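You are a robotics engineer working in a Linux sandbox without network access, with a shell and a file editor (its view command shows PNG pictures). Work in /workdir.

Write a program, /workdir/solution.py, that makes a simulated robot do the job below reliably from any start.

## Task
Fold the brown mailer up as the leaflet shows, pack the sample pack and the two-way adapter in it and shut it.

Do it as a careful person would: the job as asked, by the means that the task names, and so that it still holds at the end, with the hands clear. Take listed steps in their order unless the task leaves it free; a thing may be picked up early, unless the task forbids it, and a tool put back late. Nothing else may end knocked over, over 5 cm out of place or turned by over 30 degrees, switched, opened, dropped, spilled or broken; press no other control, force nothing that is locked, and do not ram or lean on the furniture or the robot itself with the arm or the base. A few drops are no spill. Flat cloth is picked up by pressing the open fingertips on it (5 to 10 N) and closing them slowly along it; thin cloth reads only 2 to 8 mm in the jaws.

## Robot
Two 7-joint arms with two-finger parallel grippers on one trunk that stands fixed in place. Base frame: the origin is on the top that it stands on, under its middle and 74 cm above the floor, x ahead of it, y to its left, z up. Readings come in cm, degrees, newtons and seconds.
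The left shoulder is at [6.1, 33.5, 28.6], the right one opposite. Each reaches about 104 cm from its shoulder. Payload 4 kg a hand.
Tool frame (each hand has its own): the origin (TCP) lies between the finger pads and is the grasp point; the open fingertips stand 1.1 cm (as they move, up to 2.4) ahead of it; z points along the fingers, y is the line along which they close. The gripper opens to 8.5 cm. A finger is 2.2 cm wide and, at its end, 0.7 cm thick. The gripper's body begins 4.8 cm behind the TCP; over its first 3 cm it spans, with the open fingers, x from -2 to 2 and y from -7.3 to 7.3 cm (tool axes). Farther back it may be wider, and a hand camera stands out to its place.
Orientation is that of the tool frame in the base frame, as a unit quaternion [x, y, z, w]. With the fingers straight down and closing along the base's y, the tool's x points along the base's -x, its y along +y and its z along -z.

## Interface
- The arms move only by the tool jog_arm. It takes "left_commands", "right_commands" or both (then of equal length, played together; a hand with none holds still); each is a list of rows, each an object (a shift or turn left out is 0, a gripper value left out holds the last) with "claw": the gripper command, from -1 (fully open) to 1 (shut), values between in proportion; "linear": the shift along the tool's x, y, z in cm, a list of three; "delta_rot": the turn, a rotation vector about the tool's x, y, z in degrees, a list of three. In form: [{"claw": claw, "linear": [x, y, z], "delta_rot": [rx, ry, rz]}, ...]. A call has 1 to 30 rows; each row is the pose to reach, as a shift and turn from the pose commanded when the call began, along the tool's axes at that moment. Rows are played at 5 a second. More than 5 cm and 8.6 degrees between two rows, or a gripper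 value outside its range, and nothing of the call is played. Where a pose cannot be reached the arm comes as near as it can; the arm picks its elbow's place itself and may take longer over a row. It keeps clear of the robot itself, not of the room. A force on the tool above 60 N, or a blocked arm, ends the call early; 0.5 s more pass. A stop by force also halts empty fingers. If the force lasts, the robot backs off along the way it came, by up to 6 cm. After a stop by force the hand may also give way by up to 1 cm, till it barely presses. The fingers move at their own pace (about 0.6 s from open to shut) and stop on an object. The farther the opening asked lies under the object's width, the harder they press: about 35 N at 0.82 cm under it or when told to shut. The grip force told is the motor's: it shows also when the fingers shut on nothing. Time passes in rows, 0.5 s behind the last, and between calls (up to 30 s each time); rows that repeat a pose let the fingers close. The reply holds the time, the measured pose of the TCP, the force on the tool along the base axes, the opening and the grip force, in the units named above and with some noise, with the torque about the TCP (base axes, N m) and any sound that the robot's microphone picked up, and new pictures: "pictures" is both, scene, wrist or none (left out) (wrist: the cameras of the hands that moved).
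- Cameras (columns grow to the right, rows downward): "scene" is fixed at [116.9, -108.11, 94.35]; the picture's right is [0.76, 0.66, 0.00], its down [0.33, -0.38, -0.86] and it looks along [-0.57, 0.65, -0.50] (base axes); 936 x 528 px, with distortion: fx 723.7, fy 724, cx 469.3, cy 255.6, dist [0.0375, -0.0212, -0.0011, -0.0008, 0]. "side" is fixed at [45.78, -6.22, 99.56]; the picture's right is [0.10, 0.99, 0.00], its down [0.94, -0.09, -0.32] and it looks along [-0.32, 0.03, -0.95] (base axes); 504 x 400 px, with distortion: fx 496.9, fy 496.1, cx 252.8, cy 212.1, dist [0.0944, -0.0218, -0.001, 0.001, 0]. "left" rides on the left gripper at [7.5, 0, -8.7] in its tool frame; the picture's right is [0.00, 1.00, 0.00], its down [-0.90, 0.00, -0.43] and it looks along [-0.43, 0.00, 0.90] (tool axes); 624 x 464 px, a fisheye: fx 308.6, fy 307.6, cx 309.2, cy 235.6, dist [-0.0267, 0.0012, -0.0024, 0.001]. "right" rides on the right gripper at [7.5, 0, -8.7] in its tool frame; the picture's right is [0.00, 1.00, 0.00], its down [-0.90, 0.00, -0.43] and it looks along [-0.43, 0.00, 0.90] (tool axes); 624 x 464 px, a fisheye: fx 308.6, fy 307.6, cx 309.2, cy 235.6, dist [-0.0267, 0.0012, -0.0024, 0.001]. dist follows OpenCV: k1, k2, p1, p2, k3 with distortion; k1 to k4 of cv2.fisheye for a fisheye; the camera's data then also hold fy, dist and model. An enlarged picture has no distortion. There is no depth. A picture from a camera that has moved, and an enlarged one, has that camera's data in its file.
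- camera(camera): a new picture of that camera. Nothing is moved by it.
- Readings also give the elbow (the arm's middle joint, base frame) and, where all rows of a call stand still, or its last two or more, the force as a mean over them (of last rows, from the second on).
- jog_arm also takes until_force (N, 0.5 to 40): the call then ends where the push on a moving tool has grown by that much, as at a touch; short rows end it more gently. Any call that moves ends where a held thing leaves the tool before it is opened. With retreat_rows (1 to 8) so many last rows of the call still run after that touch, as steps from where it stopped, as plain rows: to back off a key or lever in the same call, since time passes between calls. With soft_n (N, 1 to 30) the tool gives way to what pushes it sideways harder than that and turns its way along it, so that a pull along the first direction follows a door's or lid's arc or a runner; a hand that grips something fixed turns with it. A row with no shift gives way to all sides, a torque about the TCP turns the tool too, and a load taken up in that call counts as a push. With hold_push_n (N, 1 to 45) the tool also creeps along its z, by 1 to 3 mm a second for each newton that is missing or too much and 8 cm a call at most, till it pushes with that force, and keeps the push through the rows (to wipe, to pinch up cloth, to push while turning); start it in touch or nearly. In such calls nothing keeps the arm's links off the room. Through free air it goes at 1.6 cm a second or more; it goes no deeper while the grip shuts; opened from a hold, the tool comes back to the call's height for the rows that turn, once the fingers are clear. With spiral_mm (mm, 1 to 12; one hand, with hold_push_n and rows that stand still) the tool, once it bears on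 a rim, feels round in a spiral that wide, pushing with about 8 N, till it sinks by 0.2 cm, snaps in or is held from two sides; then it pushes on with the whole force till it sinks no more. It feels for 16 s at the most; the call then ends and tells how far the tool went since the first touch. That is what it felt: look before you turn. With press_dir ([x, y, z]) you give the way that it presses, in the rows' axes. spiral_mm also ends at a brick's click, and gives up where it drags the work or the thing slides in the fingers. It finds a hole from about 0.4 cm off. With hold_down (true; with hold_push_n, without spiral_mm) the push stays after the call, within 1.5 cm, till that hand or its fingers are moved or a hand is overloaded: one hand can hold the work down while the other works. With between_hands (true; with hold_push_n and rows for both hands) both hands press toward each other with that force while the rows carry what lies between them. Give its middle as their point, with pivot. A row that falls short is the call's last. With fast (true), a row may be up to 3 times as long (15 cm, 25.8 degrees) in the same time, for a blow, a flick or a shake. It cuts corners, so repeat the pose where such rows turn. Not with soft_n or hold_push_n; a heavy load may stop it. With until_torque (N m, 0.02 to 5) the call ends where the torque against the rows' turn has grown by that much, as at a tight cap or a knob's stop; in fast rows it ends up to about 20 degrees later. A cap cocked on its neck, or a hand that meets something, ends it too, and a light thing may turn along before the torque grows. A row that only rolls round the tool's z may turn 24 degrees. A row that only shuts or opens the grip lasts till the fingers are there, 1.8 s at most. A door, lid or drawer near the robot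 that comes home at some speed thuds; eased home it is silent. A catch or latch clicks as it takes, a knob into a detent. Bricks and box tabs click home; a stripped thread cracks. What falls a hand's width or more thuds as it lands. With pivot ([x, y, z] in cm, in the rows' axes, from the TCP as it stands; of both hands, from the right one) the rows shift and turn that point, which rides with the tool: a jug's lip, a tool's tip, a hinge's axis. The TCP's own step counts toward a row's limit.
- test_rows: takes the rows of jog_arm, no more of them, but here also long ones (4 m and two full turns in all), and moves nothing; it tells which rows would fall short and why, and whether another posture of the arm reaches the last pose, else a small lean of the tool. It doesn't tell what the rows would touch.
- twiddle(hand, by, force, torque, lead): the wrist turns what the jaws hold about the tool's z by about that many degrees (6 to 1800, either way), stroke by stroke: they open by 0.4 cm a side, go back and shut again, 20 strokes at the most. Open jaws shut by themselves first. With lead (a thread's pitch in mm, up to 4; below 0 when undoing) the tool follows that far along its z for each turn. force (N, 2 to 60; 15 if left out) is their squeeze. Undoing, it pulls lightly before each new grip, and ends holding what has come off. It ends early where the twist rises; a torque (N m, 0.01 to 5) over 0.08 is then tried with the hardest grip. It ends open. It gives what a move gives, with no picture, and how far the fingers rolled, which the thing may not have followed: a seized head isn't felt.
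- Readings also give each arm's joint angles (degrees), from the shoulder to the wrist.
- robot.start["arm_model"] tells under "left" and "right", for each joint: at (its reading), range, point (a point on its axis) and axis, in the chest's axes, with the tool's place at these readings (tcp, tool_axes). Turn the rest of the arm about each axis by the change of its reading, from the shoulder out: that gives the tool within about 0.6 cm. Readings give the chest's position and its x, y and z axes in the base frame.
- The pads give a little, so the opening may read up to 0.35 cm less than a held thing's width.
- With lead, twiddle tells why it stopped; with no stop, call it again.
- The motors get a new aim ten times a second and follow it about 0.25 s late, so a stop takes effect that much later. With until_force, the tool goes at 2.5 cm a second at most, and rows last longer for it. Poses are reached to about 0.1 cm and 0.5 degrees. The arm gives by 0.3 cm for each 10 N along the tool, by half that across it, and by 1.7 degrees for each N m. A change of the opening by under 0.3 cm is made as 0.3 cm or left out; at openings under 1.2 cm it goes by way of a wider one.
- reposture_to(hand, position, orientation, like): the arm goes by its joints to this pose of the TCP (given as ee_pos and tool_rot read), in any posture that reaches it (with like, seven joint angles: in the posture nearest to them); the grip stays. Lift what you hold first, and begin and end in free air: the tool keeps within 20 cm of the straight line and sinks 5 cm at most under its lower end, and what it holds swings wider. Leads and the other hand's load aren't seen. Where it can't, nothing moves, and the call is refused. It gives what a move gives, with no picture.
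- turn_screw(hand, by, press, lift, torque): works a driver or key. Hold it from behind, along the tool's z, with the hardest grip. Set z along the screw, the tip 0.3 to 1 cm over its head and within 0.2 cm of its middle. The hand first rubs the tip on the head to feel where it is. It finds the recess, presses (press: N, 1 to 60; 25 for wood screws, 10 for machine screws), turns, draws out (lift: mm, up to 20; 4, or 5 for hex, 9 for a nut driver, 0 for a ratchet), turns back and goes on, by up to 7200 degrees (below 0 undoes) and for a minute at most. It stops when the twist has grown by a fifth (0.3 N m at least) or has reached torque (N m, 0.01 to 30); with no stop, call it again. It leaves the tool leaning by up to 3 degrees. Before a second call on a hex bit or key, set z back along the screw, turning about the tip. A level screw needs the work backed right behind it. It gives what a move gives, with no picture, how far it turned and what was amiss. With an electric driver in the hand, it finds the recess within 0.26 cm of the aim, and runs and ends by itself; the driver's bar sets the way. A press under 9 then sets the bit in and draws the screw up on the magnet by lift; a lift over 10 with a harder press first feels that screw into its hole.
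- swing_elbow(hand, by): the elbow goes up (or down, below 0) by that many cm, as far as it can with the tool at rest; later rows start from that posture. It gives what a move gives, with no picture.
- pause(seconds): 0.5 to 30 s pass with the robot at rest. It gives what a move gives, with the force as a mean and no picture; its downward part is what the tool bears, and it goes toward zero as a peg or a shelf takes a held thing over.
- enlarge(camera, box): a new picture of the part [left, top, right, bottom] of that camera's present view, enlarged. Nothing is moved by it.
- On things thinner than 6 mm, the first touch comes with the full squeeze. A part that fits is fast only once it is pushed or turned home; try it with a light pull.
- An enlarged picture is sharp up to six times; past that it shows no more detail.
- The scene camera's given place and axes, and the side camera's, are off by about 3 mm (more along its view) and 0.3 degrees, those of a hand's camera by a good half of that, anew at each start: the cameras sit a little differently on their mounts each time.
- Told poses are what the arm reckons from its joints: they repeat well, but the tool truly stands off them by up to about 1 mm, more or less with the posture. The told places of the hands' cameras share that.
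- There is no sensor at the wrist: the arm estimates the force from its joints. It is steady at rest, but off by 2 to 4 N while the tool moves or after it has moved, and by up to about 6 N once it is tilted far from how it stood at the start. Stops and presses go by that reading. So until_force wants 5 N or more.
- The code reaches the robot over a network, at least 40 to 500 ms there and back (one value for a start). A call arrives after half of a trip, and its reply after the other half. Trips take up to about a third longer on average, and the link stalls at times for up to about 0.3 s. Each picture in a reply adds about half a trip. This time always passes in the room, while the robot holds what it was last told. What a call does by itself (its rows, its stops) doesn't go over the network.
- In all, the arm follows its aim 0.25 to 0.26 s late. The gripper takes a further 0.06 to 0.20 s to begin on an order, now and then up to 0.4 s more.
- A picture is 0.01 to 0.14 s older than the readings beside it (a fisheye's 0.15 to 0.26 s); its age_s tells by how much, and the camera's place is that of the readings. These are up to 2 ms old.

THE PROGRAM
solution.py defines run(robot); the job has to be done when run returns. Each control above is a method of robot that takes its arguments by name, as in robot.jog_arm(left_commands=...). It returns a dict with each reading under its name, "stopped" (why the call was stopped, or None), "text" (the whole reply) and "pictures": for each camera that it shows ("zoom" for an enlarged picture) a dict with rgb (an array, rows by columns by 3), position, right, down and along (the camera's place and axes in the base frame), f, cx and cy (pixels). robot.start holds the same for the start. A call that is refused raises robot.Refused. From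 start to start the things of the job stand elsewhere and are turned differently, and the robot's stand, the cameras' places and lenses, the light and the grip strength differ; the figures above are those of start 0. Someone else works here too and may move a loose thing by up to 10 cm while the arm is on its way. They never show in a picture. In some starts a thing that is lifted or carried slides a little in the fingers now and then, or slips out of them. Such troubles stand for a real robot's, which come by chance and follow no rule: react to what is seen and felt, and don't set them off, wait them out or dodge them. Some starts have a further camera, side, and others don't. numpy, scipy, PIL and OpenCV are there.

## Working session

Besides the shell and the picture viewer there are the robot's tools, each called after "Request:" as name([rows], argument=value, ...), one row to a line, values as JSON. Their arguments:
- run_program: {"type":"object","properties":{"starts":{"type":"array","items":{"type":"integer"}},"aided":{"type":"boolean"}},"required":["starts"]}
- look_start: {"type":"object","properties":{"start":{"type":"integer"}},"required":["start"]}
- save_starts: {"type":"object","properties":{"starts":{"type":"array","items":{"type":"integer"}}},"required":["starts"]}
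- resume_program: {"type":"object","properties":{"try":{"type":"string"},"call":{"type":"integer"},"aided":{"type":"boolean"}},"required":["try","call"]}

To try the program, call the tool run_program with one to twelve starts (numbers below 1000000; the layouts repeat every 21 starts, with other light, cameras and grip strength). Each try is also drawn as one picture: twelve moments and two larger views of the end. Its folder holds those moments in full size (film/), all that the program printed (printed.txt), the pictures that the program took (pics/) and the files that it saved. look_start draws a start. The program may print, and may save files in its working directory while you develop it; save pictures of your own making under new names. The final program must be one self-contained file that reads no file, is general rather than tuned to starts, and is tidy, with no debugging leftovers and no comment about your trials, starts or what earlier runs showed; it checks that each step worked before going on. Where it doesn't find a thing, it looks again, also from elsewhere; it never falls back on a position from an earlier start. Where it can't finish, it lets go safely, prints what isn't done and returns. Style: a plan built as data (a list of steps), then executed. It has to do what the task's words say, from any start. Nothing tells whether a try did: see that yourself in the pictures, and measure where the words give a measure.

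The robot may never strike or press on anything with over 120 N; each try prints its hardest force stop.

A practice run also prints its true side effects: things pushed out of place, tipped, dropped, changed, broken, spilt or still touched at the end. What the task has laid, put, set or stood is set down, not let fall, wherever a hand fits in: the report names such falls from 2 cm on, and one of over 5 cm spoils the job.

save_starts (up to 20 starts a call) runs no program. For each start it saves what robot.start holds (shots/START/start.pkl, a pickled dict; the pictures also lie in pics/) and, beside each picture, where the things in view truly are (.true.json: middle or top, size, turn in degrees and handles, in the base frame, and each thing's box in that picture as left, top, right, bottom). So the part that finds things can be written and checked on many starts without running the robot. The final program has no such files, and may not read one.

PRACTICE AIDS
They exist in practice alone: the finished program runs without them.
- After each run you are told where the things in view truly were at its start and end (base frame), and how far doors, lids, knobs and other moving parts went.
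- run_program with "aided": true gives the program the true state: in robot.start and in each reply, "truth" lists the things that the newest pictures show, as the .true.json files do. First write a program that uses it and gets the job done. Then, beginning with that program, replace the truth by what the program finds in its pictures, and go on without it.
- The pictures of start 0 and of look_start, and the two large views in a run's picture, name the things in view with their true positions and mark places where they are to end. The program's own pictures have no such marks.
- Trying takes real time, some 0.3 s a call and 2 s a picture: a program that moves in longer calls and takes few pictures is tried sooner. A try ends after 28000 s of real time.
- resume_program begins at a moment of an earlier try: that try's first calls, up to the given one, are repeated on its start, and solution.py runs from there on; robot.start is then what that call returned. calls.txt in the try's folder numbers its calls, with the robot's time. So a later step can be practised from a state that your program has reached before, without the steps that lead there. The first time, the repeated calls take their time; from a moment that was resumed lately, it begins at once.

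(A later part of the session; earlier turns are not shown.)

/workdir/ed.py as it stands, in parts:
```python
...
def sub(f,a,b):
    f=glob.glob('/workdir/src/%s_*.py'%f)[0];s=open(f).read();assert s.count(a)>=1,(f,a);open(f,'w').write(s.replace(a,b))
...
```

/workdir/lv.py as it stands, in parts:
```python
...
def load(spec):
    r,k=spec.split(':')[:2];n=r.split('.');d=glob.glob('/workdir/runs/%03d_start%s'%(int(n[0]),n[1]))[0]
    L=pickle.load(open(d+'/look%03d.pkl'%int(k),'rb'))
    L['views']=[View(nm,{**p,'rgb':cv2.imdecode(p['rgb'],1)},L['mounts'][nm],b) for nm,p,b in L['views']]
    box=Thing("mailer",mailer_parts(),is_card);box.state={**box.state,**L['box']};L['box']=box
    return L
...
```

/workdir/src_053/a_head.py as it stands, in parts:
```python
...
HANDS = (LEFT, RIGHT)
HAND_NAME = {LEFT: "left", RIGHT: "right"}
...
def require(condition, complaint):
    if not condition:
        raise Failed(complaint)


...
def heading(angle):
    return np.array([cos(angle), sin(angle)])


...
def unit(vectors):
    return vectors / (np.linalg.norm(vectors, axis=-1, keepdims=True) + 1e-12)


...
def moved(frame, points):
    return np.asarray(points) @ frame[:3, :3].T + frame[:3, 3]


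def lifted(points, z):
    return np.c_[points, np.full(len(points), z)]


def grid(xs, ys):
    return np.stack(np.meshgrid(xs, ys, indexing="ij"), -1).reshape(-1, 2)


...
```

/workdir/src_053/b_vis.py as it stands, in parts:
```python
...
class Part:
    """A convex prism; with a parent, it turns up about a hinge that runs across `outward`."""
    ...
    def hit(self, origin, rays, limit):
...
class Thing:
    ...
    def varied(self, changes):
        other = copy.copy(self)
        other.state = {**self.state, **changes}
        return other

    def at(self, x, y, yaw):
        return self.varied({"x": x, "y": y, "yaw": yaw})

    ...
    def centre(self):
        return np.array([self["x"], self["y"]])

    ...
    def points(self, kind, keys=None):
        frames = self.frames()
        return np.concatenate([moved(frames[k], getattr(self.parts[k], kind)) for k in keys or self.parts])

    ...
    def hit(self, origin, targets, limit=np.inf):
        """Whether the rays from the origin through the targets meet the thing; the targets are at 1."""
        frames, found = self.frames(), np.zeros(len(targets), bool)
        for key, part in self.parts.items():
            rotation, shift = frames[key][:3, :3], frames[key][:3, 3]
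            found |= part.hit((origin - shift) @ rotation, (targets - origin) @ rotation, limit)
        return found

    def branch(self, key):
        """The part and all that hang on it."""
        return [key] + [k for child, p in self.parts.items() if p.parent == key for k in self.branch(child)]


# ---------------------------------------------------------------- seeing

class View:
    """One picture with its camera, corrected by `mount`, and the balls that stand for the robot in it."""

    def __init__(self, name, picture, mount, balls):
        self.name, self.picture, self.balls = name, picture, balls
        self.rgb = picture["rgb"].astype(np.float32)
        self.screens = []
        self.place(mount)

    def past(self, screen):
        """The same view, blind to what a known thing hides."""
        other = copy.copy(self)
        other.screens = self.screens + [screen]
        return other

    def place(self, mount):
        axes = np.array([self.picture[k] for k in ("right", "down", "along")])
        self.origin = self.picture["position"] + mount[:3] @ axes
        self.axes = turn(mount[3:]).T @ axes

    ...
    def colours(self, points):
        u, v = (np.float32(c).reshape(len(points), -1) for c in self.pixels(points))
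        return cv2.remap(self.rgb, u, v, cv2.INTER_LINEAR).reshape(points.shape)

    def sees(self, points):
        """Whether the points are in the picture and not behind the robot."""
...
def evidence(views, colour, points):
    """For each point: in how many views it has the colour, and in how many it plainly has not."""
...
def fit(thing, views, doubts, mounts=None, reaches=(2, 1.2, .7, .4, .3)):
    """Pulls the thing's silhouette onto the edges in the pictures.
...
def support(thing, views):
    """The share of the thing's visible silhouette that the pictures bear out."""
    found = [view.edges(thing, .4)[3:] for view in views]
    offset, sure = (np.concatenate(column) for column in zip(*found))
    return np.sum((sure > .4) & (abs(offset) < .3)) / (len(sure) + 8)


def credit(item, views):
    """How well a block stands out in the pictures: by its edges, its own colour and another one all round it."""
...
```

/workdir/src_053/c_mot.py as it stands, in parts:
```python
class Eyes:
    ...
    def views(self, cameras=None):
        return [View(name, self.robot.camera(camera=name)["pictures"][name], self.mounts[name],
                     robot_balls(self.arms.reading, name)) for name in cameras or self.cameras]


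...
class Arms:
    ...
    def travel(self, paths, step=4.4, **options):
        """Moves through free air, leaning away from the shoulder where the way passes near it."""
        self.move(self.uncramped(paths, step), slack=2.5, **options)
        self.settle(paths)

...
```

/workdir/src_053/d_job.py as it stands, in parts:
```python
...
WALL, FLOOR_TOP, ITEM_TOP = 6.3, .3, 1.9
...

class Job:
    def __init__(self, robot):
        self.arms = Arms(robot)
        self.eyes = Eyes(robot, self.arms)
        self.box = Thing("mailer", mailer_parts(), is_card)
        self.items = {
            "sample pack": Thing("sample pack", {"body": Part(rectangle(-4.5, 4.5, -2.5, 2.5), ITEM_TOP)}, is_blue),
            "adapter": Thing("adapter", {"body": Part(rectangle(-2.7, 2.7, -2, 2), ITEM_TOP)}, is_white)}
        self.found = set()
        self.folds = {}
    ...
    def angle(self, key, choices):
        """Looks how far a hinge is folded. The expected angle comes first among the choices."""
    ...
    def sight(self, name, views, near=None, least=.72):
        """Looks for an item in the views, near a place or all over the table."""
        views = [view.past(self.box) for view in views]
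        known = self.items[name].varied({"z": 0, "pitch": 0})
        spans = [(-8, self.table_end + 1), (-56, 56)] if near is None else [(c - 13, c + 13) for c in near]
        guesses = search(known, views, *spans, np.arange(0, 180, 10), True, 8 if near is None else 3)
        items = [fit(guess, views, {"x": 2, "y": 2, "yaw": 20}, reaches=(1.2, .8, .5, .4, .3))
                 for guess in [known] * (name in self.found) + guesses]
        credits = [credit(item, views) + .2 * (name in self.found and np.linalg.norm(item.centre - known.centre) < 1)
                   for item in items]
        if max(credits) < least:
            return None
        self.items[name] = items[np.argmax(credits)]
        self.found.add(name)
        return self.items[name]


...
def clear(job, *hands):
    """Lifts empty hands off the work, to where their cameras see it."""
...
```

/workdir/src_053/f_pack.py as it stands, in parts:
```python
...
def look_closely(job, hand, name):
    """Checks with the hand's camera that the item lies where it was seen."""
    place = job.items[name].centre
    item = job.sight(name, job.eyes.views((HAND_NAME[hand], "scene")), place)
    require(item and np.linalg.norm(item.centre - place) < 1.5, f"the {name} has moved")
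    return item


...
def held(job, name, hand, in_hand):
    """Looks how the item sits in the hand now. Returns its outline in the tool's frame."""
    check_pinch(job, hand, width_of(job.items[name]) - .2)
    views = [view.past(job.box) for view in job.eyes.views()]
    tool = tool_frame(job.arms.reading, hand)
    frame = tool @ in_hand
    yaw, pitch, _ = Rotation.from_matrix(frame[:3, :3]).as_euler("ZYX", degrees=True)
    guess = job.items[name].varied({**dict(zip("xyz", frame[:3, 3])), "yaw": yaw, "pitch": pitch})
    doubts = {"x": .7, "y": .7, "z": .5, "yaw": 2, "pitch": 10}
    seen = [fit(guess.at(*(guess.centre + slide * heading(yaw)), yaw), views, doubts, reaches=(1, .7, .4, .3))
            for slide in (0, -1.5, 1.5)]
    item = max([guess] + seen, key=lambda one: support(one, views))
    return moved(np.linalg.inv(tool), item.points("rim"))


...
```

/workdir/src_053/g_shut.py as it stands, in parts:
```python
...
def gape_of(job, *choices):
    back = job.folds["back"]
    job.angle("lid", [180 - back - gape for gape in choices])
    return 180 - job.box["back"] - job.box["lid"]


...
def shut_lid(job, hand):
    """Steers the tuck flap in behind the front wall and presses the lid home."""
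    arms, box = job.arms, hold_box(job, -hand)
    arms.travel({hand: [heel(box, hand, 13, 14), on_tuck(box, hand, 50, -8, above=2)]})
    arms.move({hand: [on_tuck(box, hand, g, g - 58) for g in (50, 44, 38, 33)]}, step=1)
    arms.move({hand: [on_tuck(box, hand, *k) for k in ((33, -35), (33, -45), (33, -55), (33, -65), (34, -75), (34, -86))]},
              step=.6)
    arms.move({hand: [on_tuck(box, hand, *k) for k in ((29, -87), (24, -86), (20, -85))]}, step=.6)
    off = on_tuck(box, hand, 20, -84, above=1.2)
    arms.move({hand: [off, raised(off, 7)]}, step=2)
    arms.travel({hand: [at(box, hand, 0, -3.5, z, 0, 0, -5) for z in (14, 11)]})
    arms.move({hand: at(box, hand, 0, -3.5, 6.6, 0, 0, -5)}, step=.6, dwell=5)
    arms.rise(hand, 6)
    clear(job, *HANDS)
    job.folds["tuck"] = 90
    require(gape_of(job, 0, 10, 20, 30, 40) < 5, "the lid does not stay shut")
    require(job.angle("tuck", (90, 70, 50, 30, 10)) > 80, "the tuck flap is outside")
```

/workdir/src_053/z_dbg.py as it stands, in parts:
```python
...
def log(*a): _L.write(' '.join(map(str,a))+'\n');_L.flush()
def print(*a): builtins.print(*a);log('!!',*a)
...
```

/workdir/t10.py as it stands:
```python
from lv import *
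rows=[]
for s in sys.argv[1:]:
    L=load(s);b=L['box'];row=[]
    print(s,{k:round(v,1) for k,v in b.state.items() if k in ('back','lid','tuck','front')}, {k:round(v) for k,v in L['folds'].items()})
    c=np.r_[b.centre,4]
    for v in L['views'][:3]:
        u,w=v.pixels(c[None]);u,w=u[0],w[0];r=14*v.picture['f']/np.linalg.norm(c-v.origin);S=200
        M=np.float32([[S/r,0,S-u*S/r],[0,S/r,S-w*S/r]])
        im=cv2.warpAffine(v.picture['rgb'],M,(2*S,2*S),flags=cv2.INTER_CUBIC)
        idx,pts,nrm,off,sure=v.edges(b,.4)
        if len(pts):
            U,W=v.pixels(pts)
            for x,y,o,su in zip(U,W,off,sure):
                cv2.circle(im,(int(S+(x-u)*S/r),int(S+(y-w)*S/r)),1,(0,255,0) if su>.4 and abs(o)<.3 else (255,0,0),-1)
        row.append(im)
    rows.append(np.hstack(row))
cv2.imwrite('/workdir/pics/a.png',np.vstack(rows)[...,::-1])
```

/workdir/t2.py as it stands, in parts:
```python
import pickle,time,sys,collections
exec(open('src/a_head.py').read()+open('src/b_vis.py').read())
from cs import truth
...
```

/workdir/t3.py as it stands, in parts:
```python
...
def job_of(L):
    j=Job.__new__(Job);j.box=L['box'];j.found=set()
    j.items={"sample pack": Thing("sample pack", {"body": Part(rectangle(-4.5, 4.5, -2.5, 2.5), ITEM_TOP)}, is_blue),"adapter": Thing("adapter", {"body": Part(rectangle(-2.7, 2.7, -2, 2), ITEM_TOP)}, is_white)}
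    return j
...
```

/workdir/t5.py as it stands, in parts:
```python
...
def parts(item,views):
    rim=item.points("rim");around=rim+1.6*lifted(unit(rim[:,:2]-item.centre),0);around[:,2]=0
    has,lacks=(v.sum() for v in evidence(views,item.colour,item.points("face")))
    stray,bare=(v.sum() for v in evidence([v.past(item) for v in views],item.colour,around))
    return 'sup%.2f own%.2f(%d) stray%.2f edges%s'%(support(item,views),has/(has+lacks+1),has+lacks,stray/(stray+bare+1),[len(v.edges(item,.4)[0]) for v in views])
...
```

```bash
cd /workdir && cat ed.py && cat > /tmp/p1.py <<'EOF'
from ed import *
sub('b','''        self.screens = []
        self.place(mount)
''','''        self.screens = []
        self.place(mount)
        if name not in HAND_NAME.values():
            self.brighten()

    def brighten(self):
        """Brings an underexposed picture up to the table's usual grey."""
        table = lifted(grid(np.arange(6, 28), np.arange(-48, 49, 2)), 0)
        table = table[self.sees(table)]
        grey = np.percentile(self.colours(table).mean(1), 35) if len(table) > 50 else TABLE_GREY
        if grey < .7 * TABLE_GREY:
            self.rgb *= TABLE_GREY / max(grey, 8)
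''')
sub('b','''# ---------------------------------------------------------------- seeing
''','''# ---------------------------------------------------------------- seeing

TABLE_GREY = 58

''') if '- seeing' in open('src/b_vis.py').read() else print('no')
sub('d','''class Job:
''','''def looks_of(block):
    """The block as a whole and, as its sides may lie in deep shade, its top alone."""
    top = copy.copy(block)
    top.parts = {"body": Part(block.parts["body"].corners, ITEM_TOP, ITEM_TOP - .2)}
    return block, top


class Job:
''')
sub('d','''        items = [fit(guess, views, {"x": 2, "y": 2, "yaw": 20}, reaches=(1.2, .8, .5, .4, .3))
                 for guess in [known] * (name in self.found) + guesses]''','''        items = [fit(shape, views, {"x": 2, "y": 2, "yaw": 20}, reaches=(1.2, .8, .5, .4, .3))
                 for guess in [known] * (name in self.found) + guesses for shape in looks_of(guess)]''')
sub('d','''        self.items[name] = items[np.argmax(credits)]
''','''        self.items[name] = known.varied(items[np.argmax(credits)].state)
''')
sub('f','''    seen = [fit(guess.at(*(guess.centre + slide * heading(yaw)), yaw), views, doubts, reaches=(1, .7, .4, .3))
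            for slide in (0, -1.5, 1.5)]
    item = max([guess] + seen, key=lambda one: support(one, views))
    return moved(np.linalg.inv(tool), item.points("rim"))''','''    seen = [fit(shape.at(*(guess.centre + slide * heading(yaw)), yaw), views, doubts, reaches=(1, .7, .4, .3))
            for slide in (0, -1.5, 1.5) for shape in looks_of(guess)]
    item = guess.varied(max([guess] + seen, key=lambda one: support(one, views)).state)
    return moved(np.linalg.inv(tool), item.points("rim"))''')
sub('g','''    job.folds["tuck"] = 90
    require(gape_of(job, 0, 10, 20, 30, 40) < 5, "the lid does not stay shut")
    require(job.angle("tuck", (90, 70, 50, 30, 10)) > 80, "the tuck flap is outside")
''','''    job.folds["tuck"] = 90
    arms.travel({h: at(box, h, 15, 7, 18, 85, opening=8.5) for h in HANDS})
    gape = gape_of(job, 0, 12, 24, 36, 48)
    clear(job, *HANDS)
    require(gape < 6, "the lid does not stay shut")
    require(job.angle("tuck", (90, 60, 30)) > 75, "the tuck flap is outside")
''')
EOF
PYTHONPATH=. python3 /tmp/p1.py; grep -n "seeing" -A6 src/b_vis.py | head -20
cat > t13.py <<'EOF'
from t3 import *
from multiprocessing import Pool
def one(d):
    out=[];seen=set();r,s=d[5:8],d[14:]
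    E=[float(l.split()[1]) for l in open(d+'/log.txt') if l.startswith('E ')][0]
    if int(s)%21==12: E+=14
    for l in open(d+'/log.txt'):
        if not l.startswith('I '): continue
        k=int(l.split()[1]);L=load(f'{int(r)}.{s}:{k}');name=L['tag'][6:];T=L['truth'].get({'adapter':'two-way adapter'}.get(name,name))
        key=(name,len(L['views']),tuple(np.round(L['views'][0].origin/3)))
        if key in seen or name!='adapter' or len(L['views'])<2: continue
        seen.add(key)
        if not T or T['centre'][2]>1.2: continue
        j=job_of(L);j.table_end=E;t0=time.time();it=j.sight(name,L['views'])
        c=np.array(T['centre'][:2])-(.9*heading(T['yaw']) if name=='adapter' else 0)
        e=it and np.linalg.norm(it.centre-c)
        vs=[v.past(j.box) for v in L['views']]
        out.append(f"{k}:"+('%.1f/%d,%d'%(e,*[100*credit(x,vs) for x in looks_of(it)]) if it else 'None')+('' if ('None' in l)==(not it) else '*'))
    return ' '.join([r,s]+out[:12])
if __name__=='__main__':
    for l in Pool(4).imap(one,sorted(glob.glob('runs/044*')+glob.glob('runs/049*')+glob.glob('runs/053*')+glob.glob('runs/046*'))): print(l)
EOF
nproc; time python3 t13.py
```

```text
import glob
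def sub(f,a,b):
    f=glob.glob('/workdir/src/%s_*.py'%f)[0];s=open(f).read();assert s.count(a)>=1,(f,a);open(f,'w').write(s.replace(a,b))
def fn(f,name,new):
    import re
    f=glob.glob('/workdir/src/%s_*.py'%f)[0];s=open(f).read()
    m=re.search(r'^( *)def %s\(.*?(?=^\n+\1(?:def |class |@|[A-Z_]+[ ,])|^\n+(?:def |class |# ---|[A-Z])|^\n*\Z)'%name,s,re.S|re.M);assert m,name
    open(f,'w').write(s[:m.start()]+new.strip('\n')+'\n'+s[m.end():])
138:# ---------------------------------------------------------------- seeing
139-
140-TABLE_GREY = 58
141-
142-
143-class View:
144-    """One picture with its camera, corrected by `mount`, and the balls that stand for the robot in it."""
2
044 1 2:0.2/88,77 45:1.0/50,81 46:0.2/81,86 47:0.2/77,83 49:0.2/82,88 50:0.1/84,77
044 13 2:0.1/89,73 55:0.2/81,72 56:0.1/81,88 57:0.1/82,86
044 14 2:0.2/95,82 49:0.2/91,81
044 15 2:0.3/84,64 47:None 49:None 51:None 54:0.1/85,87 55:0.2/80,76
044 17 2:0.1/95,88 45:0.4/76,93 46:0.2/88,86 47:0.2/84,81 54:0.3/86,85 55:0.3/86,81
044 18 2:None
044 19 2:0.1/93,94 47:0.2/87,92 48:0.0/82,90 49:0.1/81,85
044 2 2:0.3/84,86
044 3 2:0.3/94,82 46:0.2/89,78 47:0.3/80,84 48:0.0/84,77
044 6 2:0.1/95,82
046 107 2:0.1/96,87 7:0.1/92,81 18:None 20:0.1/92,79 62:0.2/79,87 63:0.1/93,85 64:0.1/93,84
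046 111 2:0.1/92,77 7:0.1/91,84 8:0.1/91,79 9:0.2/91,70 28:0.1/88,70
046 119 2:0.1/87,84 7:0.3/81,82 18:0.3/81,85 19:0.1/77,91 20:0.2/72,86 64:0.2/86,70 65:0.1/88,84 66:0.1/88,77
046 120 2:0.3/88,78 7:0.3/84,73 19:0.3/87,78 20:0.2/75,83 21:0.2/73,78
046 122 2:0.1/93,86 11:0.2/91,83 22:0.2/86,77 58:0.2/89,78 59:0.0/82,88 60:0.0/73,80
046 123 2:0.2/83,89 13:0.4/58,84 26:0.3/73,82 27:0.1/76,89 28:0.2/74,81
049 127 2:0.2/92,87 7:0.2/87,83 22:0.3/80,86 60:0.1/90,88 61:0.2/79,91 62:0.3/80,89
049 130 2:0.2/93,88 7:0.2/87,85 22:0.4/66,87 61:0.4/83,88 62:0.1/81,93 63:0.0/81,87
049 132 2:0.3/87,89 7:0.3/76,92 8:0.3/85,84 9:0.3/82,79 26:0.3/85,89
049 139 2:0.2/83,89 7:0.2/79,88 22:0.3/78,88 60:0.3/79,88 61:0.0/69,91 62:6.2/68,86 65:0.0/67,91 66:None
049 141 2:0.3/89,65 7:0.2/80,57 18:0.4/73,84 19:0.1/73,76 20:0.1/87,70 65:0.0/82,71 66:0.5/57,80 67:0.1/86,76
049 144 2:0.1/86,95 11:0.0/80,90 23:0.1/84,92 24:0.2/72,89 25:0.0/72,82 28:0.2/73,92 78:0.2/81,92 87:0.2/70,93 91:0.1/74,92
053 117 2:0.1/83,87* 13:0.1/86,90* 14:0.1/85,93* 15:0.1/86,93* 16:0.1/86,91* 17:0.3/88,92* 18:0.1/83,90* 31:0.0/90,90* 33:0.1/85,94* 75:0.2/93,88*
053 126 2:0.1/90,86 7:0.2/82,86 18:0.2/81,90 56:0.1/83,85 57:0.2/84,85 58:0.3/81,79
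053 131 2:0.2/85,84 7:0.2/86,90 18:0.2/81,88 56:0.2/82,89 57:0.2/84,88 58:0.3/81,82
053 133 2:0.1/88,94 7:0.1/87,91 18:0.0/85,89 60:0.1/88,91 61:0.1/85,87 62:0.2/84,80
053 134 2:0.2/92,92 7:0.2/86,90 18:0.3/87,90 56:0.3/87,91 57:0.2/82,83 58:0.2/84,77
053 153 2:0.2/92,80 7:0.1/91,81 8:0.2/89,80 9:0.3/92,70 26:0.2/90,81 66:0.3/88,80 67:0.2/88,78 68:0.3/85,76
real	1m42.928s
user	3m17.500s
sys	0m2.946s
```

```bash
cd /workdir && grep -n -E '^I (59|6[0-9]) |Trouble' runs/049_start139/log.txt | cut -c1-140; python3 lv.py 49.139:62:t 49.139:66:t
```

```text
189:I 60 adapter 13.1,20.3,81 s0.60 true ([13.0, 21.1, 1.0], 81.0)
191:I 61 adapter 12.9,20.1,80 s0.49 true ([13.0, 21.1, 1.0], 81.0)
193:I 62 adapter 12.8,20.0,81 s0.46 true ([15.5, 15.3, 1.0], 80.0)
195:!! Trouble with 'pack the adapter': the adapter is not between the fingers.
197:I 64 adapter 16.4,11.7,80 s0.63 true ([16.8, 12.3, 1.0], 80.0)
199:I 65 adapter 16.7,12.1,80 s0.49 true ([16.8, 12.3, 1.0], 80.0)
200:I 66 adapter None true ([16.8, 12.3, 1.0], 80.0)
201:!! Trouble with 'pack the adapter': the adapter has moved.
203:I 68 adapter 16.5,11.7,80 s0.65 true ([16.8, 12.3, 1.0], 80.0)
205:I 69 adapter 16.8,12.1,80 s0.51 true ([16.8, 12.3, 1.0], 80.0)
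```

View /workdir/pics/a.png

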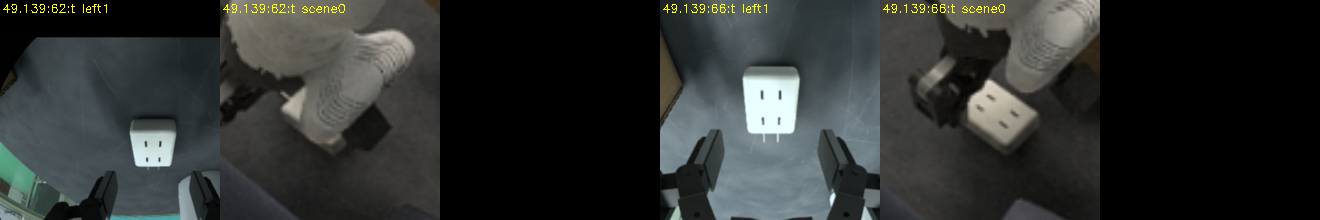

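```bash
cd /workdir && cat > t8.py <<'EOF'
from t3 import *
def comps(item,views):
    rim=item.points("rim");around=rim+1.6*lifted(unit(rim[:,:2]-item.centre),0);around[:,2]=item['z']
    has,lacks=evidence(views,item.colour,item.points("face"))
    stray,bare=evidence([v.past(item) for v in views],item.colour,around)
    v=views[0]
    return 'sup%.2f own%.2f seen%.2f stray%.2f ring%.2f credit%.2f'%(support(item,views),has.sum()/(has+lacks+.05).sum(),(has>.5).mean(),stray.sum()/(stray+bare+.02).sum(),(bare>.5).mean(),credit(item,views)),np.percentile(v.colours(around).mean(1),[10,50,90]).round(),np.median(v.colours(item.points('face')).mean(1)).round()
if __name__=='__main__':
  for k in sys.argv[1:]:
    L=load(k);name=L['tag'][6:];T=L['truth'][{'adapter':'two-way adapter'}.get(name,name)];j=job_of(L);vs=[v.past(j.box) for v in L['views']]
    for s in looks_of(j.items[name].at(*(T['centre'][:2]-.9*(name=='adapter')*heading(T['yaw'])),T['yaw']).varied({'z':0})):
        it=fit(s,vs,{"x":2,"y":2,"yaw":20},reaches=(1.2,.8,.5,.4,.3))
        print(k,name[0],it.centre.round(1),T['centre'],*comps(it,vs))
EOF
python3 t8.py 49.139:66 49.139:69 49.139:65
```

```text
49.139:66 a [16.7 11.5] [16.8, 12.3, 1.0] sup0.36 own0.96 seen1.00 stray0.13 ring0.75 credit0.50 [ 57.  90. 188.] 248.0
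49.139:66 a [16.6 11.4] [16.8, 12.3, 1.0] sup0.53 own0.96 seen1.00 stray0.12 ring0.71 credit0.66 [ 58.  90. 248.] 248.0
49.139:69 a [16.8 12.1] [16.8, 12.3, 1.0] sup0.51 own0.77 seen0.80 stray0.05 ring1.00 credit0.72 [ 64.  87. 110.] 240.0
49.139:69 a [16.6 11.4] [16.8, 12.3, 1.0] sup0.85 own0.95 seen1.00 stray0.03 ring1.00 credit0.92 [ 64.  85. 107.] 240.0
49.139:65 a [16.7 12.1] [16.8, 12.3, 1.0] sup0.49 own0.77 seen0.80 stray0.03 ring1.00 credit0.70 [ 62.  83. 106.] 234.0
49.139:65 a [16.6 11.4] [16.8, 12.3, 1.0] sup0.85 own0.96 seen1.00 stray0.01 ring1.00 credit0.92 [ 62.  81. 103.] 235.0
```

```bash
cd /workdir && cat > /tmp/p1.py <<'EOF'
from ed import *
sub('f','''job.eyes.views((HAND_NAME[hand], "scene")), place)''','''job.eyes.views((HAND_NAME[hand], "scene")), place, least=.55)''')
EOF
PYTHONPATH=. python3 /tmp/p1.py; cat build.py; SIDE=1 python3 build.py 53.117 21
```

```text
"""build.py final | build.py [last] | build.py RUN FIRST [LAST]"""
import os,sys,glob,pickle,numpy as np
a=sys.argv[1:];src=''.join(open(f).read() for f in sorted(glob.glob('src/[a-y]_*.py')))
if a!=['final']:
    res,first,last=None,0,None
    if len(a)==1: last=int(a[0])
    if len(a)>=2:
        n=a[0].split('.');run=glob.glob('runs/%03d_start%s'%(int(n[0]),n[1] if n[1:] else '*'))[0];first=int(a[1]);last=int(a[2]) if len(a)>2 else None
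        res=pickle.load(open(run+'/state%02d.pkl'%first,'rb'));print('resume',run[5:],'call',res['n'])
        def pl(v): return {k:pl(x) for k,x in v.items()} if isinstance(v,dict) else v.tolist() if isinstance(v,(np.ndarray,np.generic)) else v
        res=pl(res)
        if int(n[0])<=44: first+=4
        if int(n[0])<=52: first+=2
    src=src.replace('def run(robot)','def run_final(robot)')+open('src/z_dbg.py').read()+f'\nRESUME={res!r}\nNOSIDE={not os.environ.get("SIDE")}\nFIRST,LAST={first},{last}\n'
open('solution.py','w').write(src);compile(src,'solution.py','exec')
resume 053_start117 call 525
```

Request:
resume_program(try="053_start117", call=525, aided=true)

```text
start 117: the program ran to its end; ended at 815 s after 147 calls; force stops 0; side effects: none; picture: runs/054_start117/film.png
truly, at the start (base frame, cm): brown mailer middle [9.7, 15.8, 0.2], turned -98.0 degrees; sample pack middle [23.1, 41.3, 1.0], turned 149.0 degrees; brown mailer inside top [10.1, 15.7, 0.3], turned -98.0 degrees; two-way adapter middle [19.3, -28.5, 1.0], turned 157.0 degrees; leaflet middle [51.9, 10.2, 13.3], turned -92.0 degrees; fuse carton middle [58.0, 56.0, 4.5], turned -87.0 degrees; brown mailer tuck flap middle [35.9, 12.1, 0.2], turned to -0.0 degrees (shut 90.0, open 0.0); marker pen middle [47.0, 50.0, 0.9], turned -78.0 degrees; brown mailer right lid wing middle [26.1, 2.8, 0.2], turned to 0.0 degrees (shut 90.0, open 0.0); fuse carton middle [58.5, 48.5, 4.5], turned -92.0 degrees; brown mailer lid middle [27.5, 13.3, 0.2], turned to -0.0 degrees (shut 90.0, open 0.0); fuse carton middle [58.0, 41.0, 4.5], turned -85.0 degrees; brown mailer right back ear middle [16.9, 3.0, 0.2], turned to 0.0 degrees (shut 90.0, open 0.0); brown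 mailer back wall middle [18.7, 14.5, 0.2], turned to -0.0 degrees (shut 90.0, open 0.0); brown mailer left lid wing middle [29.0, 23.7, 0.2], turned to 0.0 degrees (shut 90.0, open 0.0); grip carton middle [58.5, -20.0, 4.5], turned -94.0 degrees
truly, at the end (base frame, cm): brown mailer left wall top middle [21.2, -9.1, 6.4], turned to 93.2 degrees (shut 90.0, open 0.0); brown mailer right wall top middle [21.3, 9.0, 6.4], turned to 93.6 degrees (shut 90.0, open 0.0); brown mailer left outer wall middle [21.2, -9.4, 3.3], turned to 89.6 degrees (shut 90.0, open 0.0); brown mailer left lid wing middle [21.1, -8.3, 4.1], turned to 89.0 degrees (shut 90.0, open 0.0); brown mailer right outer wall middle [21.3, 9.3, 3.3], turned to 89.6 degrees (shut 90.0, open 0.0); brown mailer right lid wing middle [21.1, 8.2, 4.0], turned to 87.9 degrees (shut 90.0, open 0.0); brown mailer left inner wall middle [21.2, -8.7, 3.3], turned to 86.2 degrees (shut 90.0, open 0.0); brown mailer right inner wall middle [21.3, 8.6, 3.3], turned to 86.8 degrees (shut 90.0, open 0.0); brown mailer lid middle [21.1, -0.1, 6.4], turned to 91.0 degrees (shut 90.0, open 0.0); brown mailer tuck flap middle [26.8, -0.1, 3.5], turned to 88.5 degrees (shut 90.0, open 0.0); brown mailer front wall middle [27.2, -0.1, 3.3], turned to 89.8 degrees (shut 90.0, open 0.0); leaflet middle [54.2, 9.6, 13.3], turned -87.0 degrees; brown mailer back wall middle [15.4, 0.0, 3.3], turned to 89.7 degrees (shut 90.0, open 0.0); masking tape middle [46.0, -34.0, 1.3], turned -90.0 degrees; grip carton middle [58.5, -20.0, 4.5], turned -94.0 degrees; grip carton middle [58.0, -27.5, 4.5], turned -89.0 degrees
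truly, parts that move: brown mailer tuck flap turns from 90 (shut) to 0 (open) degrees: -0 at the start, -0 to 113 on the way, 88.5 at the end; brown mailer right lid wing turns from 90 (shut) to 0 (open) degrees: 0 at the start, -0.3 to 98.9 on the way, 87.9 at the end; brown mailer lid turns from 90 (shut) to 0 (open) degrees: -0 at the start, -3.1 to 91.1 on the way, 91 at the end; brown mailer right back ear turns from 90 (shut) to 0 (open) degrees: 0 at the start, -0.1 to 145.9 on the way, 89.5 at the end; brown mailer back wall turns from 90 (shut) to 0 (open) degrees: -0 at the start, -0.2 to 91.3 on the way, 89.7 at the end; brown mailer left lid wing turns from 90 (shut) to 0 (open) degrees: 0 at the start, -0.4 to 97.8 on the way, 89 at the end; brown mailer left back ear turns from 90 (shut) to 0 (open) degrees: 0 at the start, 0 to 146.3 on the way, 89.5 at the end; brown mailer left outer wall turns from 90 (shut) to 0 (open) degrees: -0 at the start, -0 to 90.4 on the way, 89.6 at the end
Trouble with 'shut the lid': the lid does not stay shut.
```

```bash
cd /workdir && python3 sm.py 54.117 s 21 24 | cut -c1-200 | tail -60; cat > t14.py <<'EOF'
import glob,pickle,sys
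for d in sys.argv[1:]:
    last={}
    for f in sorted(glob.glob('runs/'+d+'/look*.pkl')):
        L=pickle.load(open(f,'rb'))
        for n,t in L['truth'].items():
            if n in('leaflet','masking tape'):
                v=(t['centre'],t['yaw'])
                if last.get(n)!=v: print(d,f[-7:-4],L['tag'],n,v);last[n]=v
EOF
python3 t14.py 053_start117 054_start117
```

```text
G adapter (-1, -24, 28, [22.0, -3.0, 10.0, -0.0]) 1s
. #536 t633 follow<pick fw=89 feL=90 beL=90 OL=90 TL=92 IL=87 feR=90 beR=90 OR=90 TR=94 IR=86 b@[22.3,0.0,0.2] 90/0 s@[22.2,3.2,1.3] 178/0 t@[19.3,-28.4,1.0] 155/0
I 3 adapter 20.2,-28.7,155 s0.61 true ([19.3, -28.4, 1.0], 155.0)
I 4 adapter 20.2,-28.7,153 s0.53 true ([19.3, -28.4, 1.0], 155.0)
. #544 t640 pick<pack t@[19.4,-28.4,3.1] 154/0
. #545 t644 follow<pack bw=90 t@[21.1,-3.4,10.3] -179/0
L 5 #549 pack s0.83 err -0.01,0.08,-0.2
. #554 t648 set_down<pack t@[21.4,-3.5,10.3] -177/9
. #555 t651 set_down<pack t@[21.4,-3.5,4.3] -177/9
. #556 t653 set_down<pack t@[21.3,-3.5,1.8] -177/9
. #557 t654 set_down<pack t@[21.4,-3.6,1.3] -178/0
I 6 adapter 22.0,-3.5,1 s0.57 true ([21.4, -3.6, 1.3], -178.0)
== 22 fold the lid's wings in [[46, 7, 16], [45, 7, 15]] #562 t662
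L 7 #568 s0.85 err 0.01,0.11,-0.3
A lid 0.8 true -0.3
. #571 t672 fold_wings b@[22.1,0.1,0.2] 90/0 s@[22.0,3.2,1.3] 179/0 t@[21.2,-3.5,1.3] -178/0
. #572 t677 fold_wings lid=-3 WL=99 WR=97
* #573 t680 fold_wings lid=51 b@[21.9,0.1,0.2] 90/0 t@[21.5,-3.5,1.3] -177/0 the right forearm leant on something, up to 20 N
* #574 t681 drop_wing<fold_wings WR=90 the right forearm leant on something, up to 4 N
. #575 t683 drop_wing<fold_wings WR=88
L 8 #581 fold_wings s0.82 err -0.18,0.04,0.3
. #583 t694 drop_wing<fold_wings WL=90 b@[21.2,0.1,0.2] 90/0
. #584 t696 drop_wing<fold_wings WL=88
. #586 t702 fold_wings lid=88
. #587 t705 fold_wings lid=64
L 9 #592 s0.78 err 0.01,0.03,0.4
A lid 63.8 true 64.0
== 23 crease the tuck flap [[40, 7, 9], [44, 7, 13]] #592 t708
L 10 #596 hold_box<crease_tuck s0.78 err -0.02,-0.00,0.4
. #597 t714 hold_box<crease_tuck s@[21.5,3.2,1.3] 179/0 t@[21.0,-3.5,1.3] -177/0
L 11 #602 hold_box<crease_tuck s0.80 err -0.01,-0.07,0.3
. #604 t723 crease_tuck lid=85 tk=4
. #605 t725 crease_tuck lid=87 tk=23
. #606 t727 crease_tuck RF(7,-1,1)w0.0 fw=91 tk=46
. #607 t728 crease_tuck RF(9,-1,5)w0.0 bw=91 tk=56
. #608 t731 crease_tuck lid=73 tk=26
. #609 t735 crease_tuck bw=87 lid=46 tk=110
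. #611 t741 crease_tuck bw=88 lid=48 tk=63
L 12 #616 s0.86 err 0.06,0.03,0.1
A lid 47.6 true 47.8
L 13 #620 s0.86 err 0.06,0.03,0.0
A tk 62.9 true 62.7
== 24 shut the lid [[49, 17, -6], [42, 30, 0]] #620 t743
L 14 #624 hold_box<shut_lid s0.86 err 0.06,0.02,0.0
. #626 t754 shut_lid lid=54 tk=66
. #627 t756 shut_lid tk=113
. #628 t758 shut_lid lid=66 tk=103
. #630 t761 shut_lid lid=68
. #631 t764 shut_lid lid=91 tk=88
L 15 #639 s0.86 err -0.04,0.03,-0.1 fw+3
A lid 81.3 true 91.1
!! Trouble with 'shut the lid': the lid does not stay shut.
L 16 #646 hold_box<shut_lid s0.74 err 0.02,0.04,-0.1 lid-3
L 17 #652 hold_box<shut_lid s0.80 err 0.04,-0.08,-0.2 lid-3
L 18 #667 s0.79 err 0.02,0.01,-0.1
A lid 90.0 true 91.0
L 19 #672 s0.79 err 0.05,0.02,-0.2
A tk 90.0 true 88.5
DONE t814
END 
053_start117 001 sight sample pack leaflet ([51.9, 10.2, 13.3], -92.0)
053_start117 001 sight sample pack masking tape ([46.0, -34.0, 1.3], -90.0)
053_start117 042 press_floor<hold_floor leaflet ([51.9, 10.3, 13.3], -92.0)
054_start117 001 pack leaflet ([51.9, 10.3, 13.3], -92.0)
054_start117 008 fold_wings leaflet ([54.1, 9.5, 13.3], -86.0)
054_start117 008 fold_wings masking tape ([46.0, -34.0, 1.3], -90.0)
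054_start117 009 angle<_angle leaflet ([54.2, 9.6, 13.3], -87.0)
```

View /workdir/runs/054_start117/film.png

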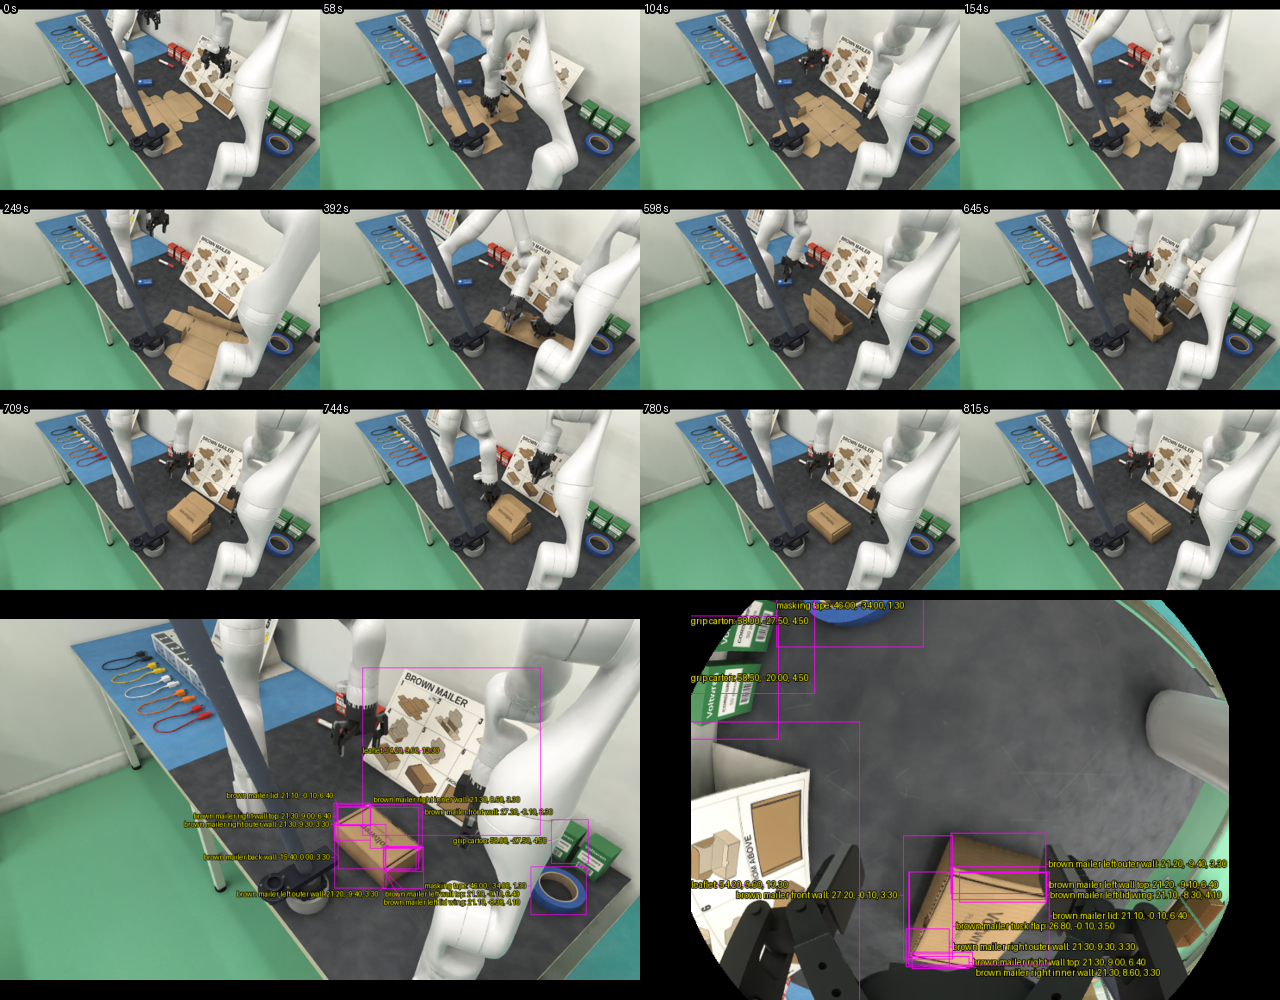

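```bash
cd /workdir && python3 t10.py 54.117:15 | cut -c1-150; python3 - <<'EOF'
import json,glob
for f in glob.glob('/workdir/shots/12/pics/*scene*.true.json'):
    d=json.load(open(f));d=d if isinstance(d,list) else d.get('things',d)
    for t in d:
        if 'leaflet' in t['name']: print(t)
EOF
cat > t15.py <<'EOF'
from lv import *
def scores(thing,views,choices,keys):
    options=[thing.varied(c) for c in choices]
    points=np.concatenate([o.points("face",keys) for o in options]);points=points[::1+len(points)//2500]
    for view in views:
        seen=points[view.sees(points)]
        if len(seen):
            m=2*thing.colour(view.colours(seen))-1;s=np.array([m@o.hit(view.origin,seen) for o in options]);print('  ',view.name,len(seen),(s-s[0]).round(1))
for s in sys.argv[1:]:
    L=load(s);print(s);b=L['box'].varied({'tuck':90})
    scores(b,L['views'],[{'lid':90-g} for g in (0,12,24,36,48)],b.branch('lid'))
EOF
python3 t15.py 54.117:15 54.117:18 53.131:69 53.134:69
```

```text
54.117:15 {'front': np.float64(92.4), 'back': np.float64(89.2), 'lid': np.float64(90.0), 'tuck': np.float64(90.0)} {('back ear', 1): 84, 'front': 89, 
{'name': 'leaflet', 'centre': [51.9, 10.2, 13.3], 'size': [42.0, 19.3, 26.5], 'yaw': -92.0, 'tilt': 0, 'foot_top_z': [0.0, 26.5], 'box': [511, 78, 710, 294]}
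54.117:15
   left 303 [0. 0. 0. 0. 0.]
   right 378 [0. 0. 0. 0. 0.]
   scene 849 [   0.   -26.5  -84.4 -115.4 -137.4]
   side 859 [ 0.  40.2 26.   7.3  7.3]
54.117:18
   left 309 [ 0. -1. -1.  0.  0.]
   right 360 [0. 0. 0. 0. 0.]
   scene 831 [   0.   -36.4  -93.7 -124.7 -146.7]
   side 860 [  0.   27.3   6.  -12.4 -12.4]
53.131:69
   left 390 [0. 0. 0. 0. 0.]
   right 488 [0.  4.3 4.3 4.3 1.3]
   scene 1276 [  0.    1.   -1.4 -15.9 -29.2]
   side 1415 [  0.   15.  -41.2 -53.2 -53.2]
53.134:69
   left 442 [0.  0.5 0.5 0.5 0. ]
   right 470 [ 0.   0.1  0.1  0.1 -0.9]
   scene 717 [  0.   -5.  -42.4 -75.4 -93.4]
   side 1415 [ 0.  -5.3 -7.3 -7.3  5.8]
```

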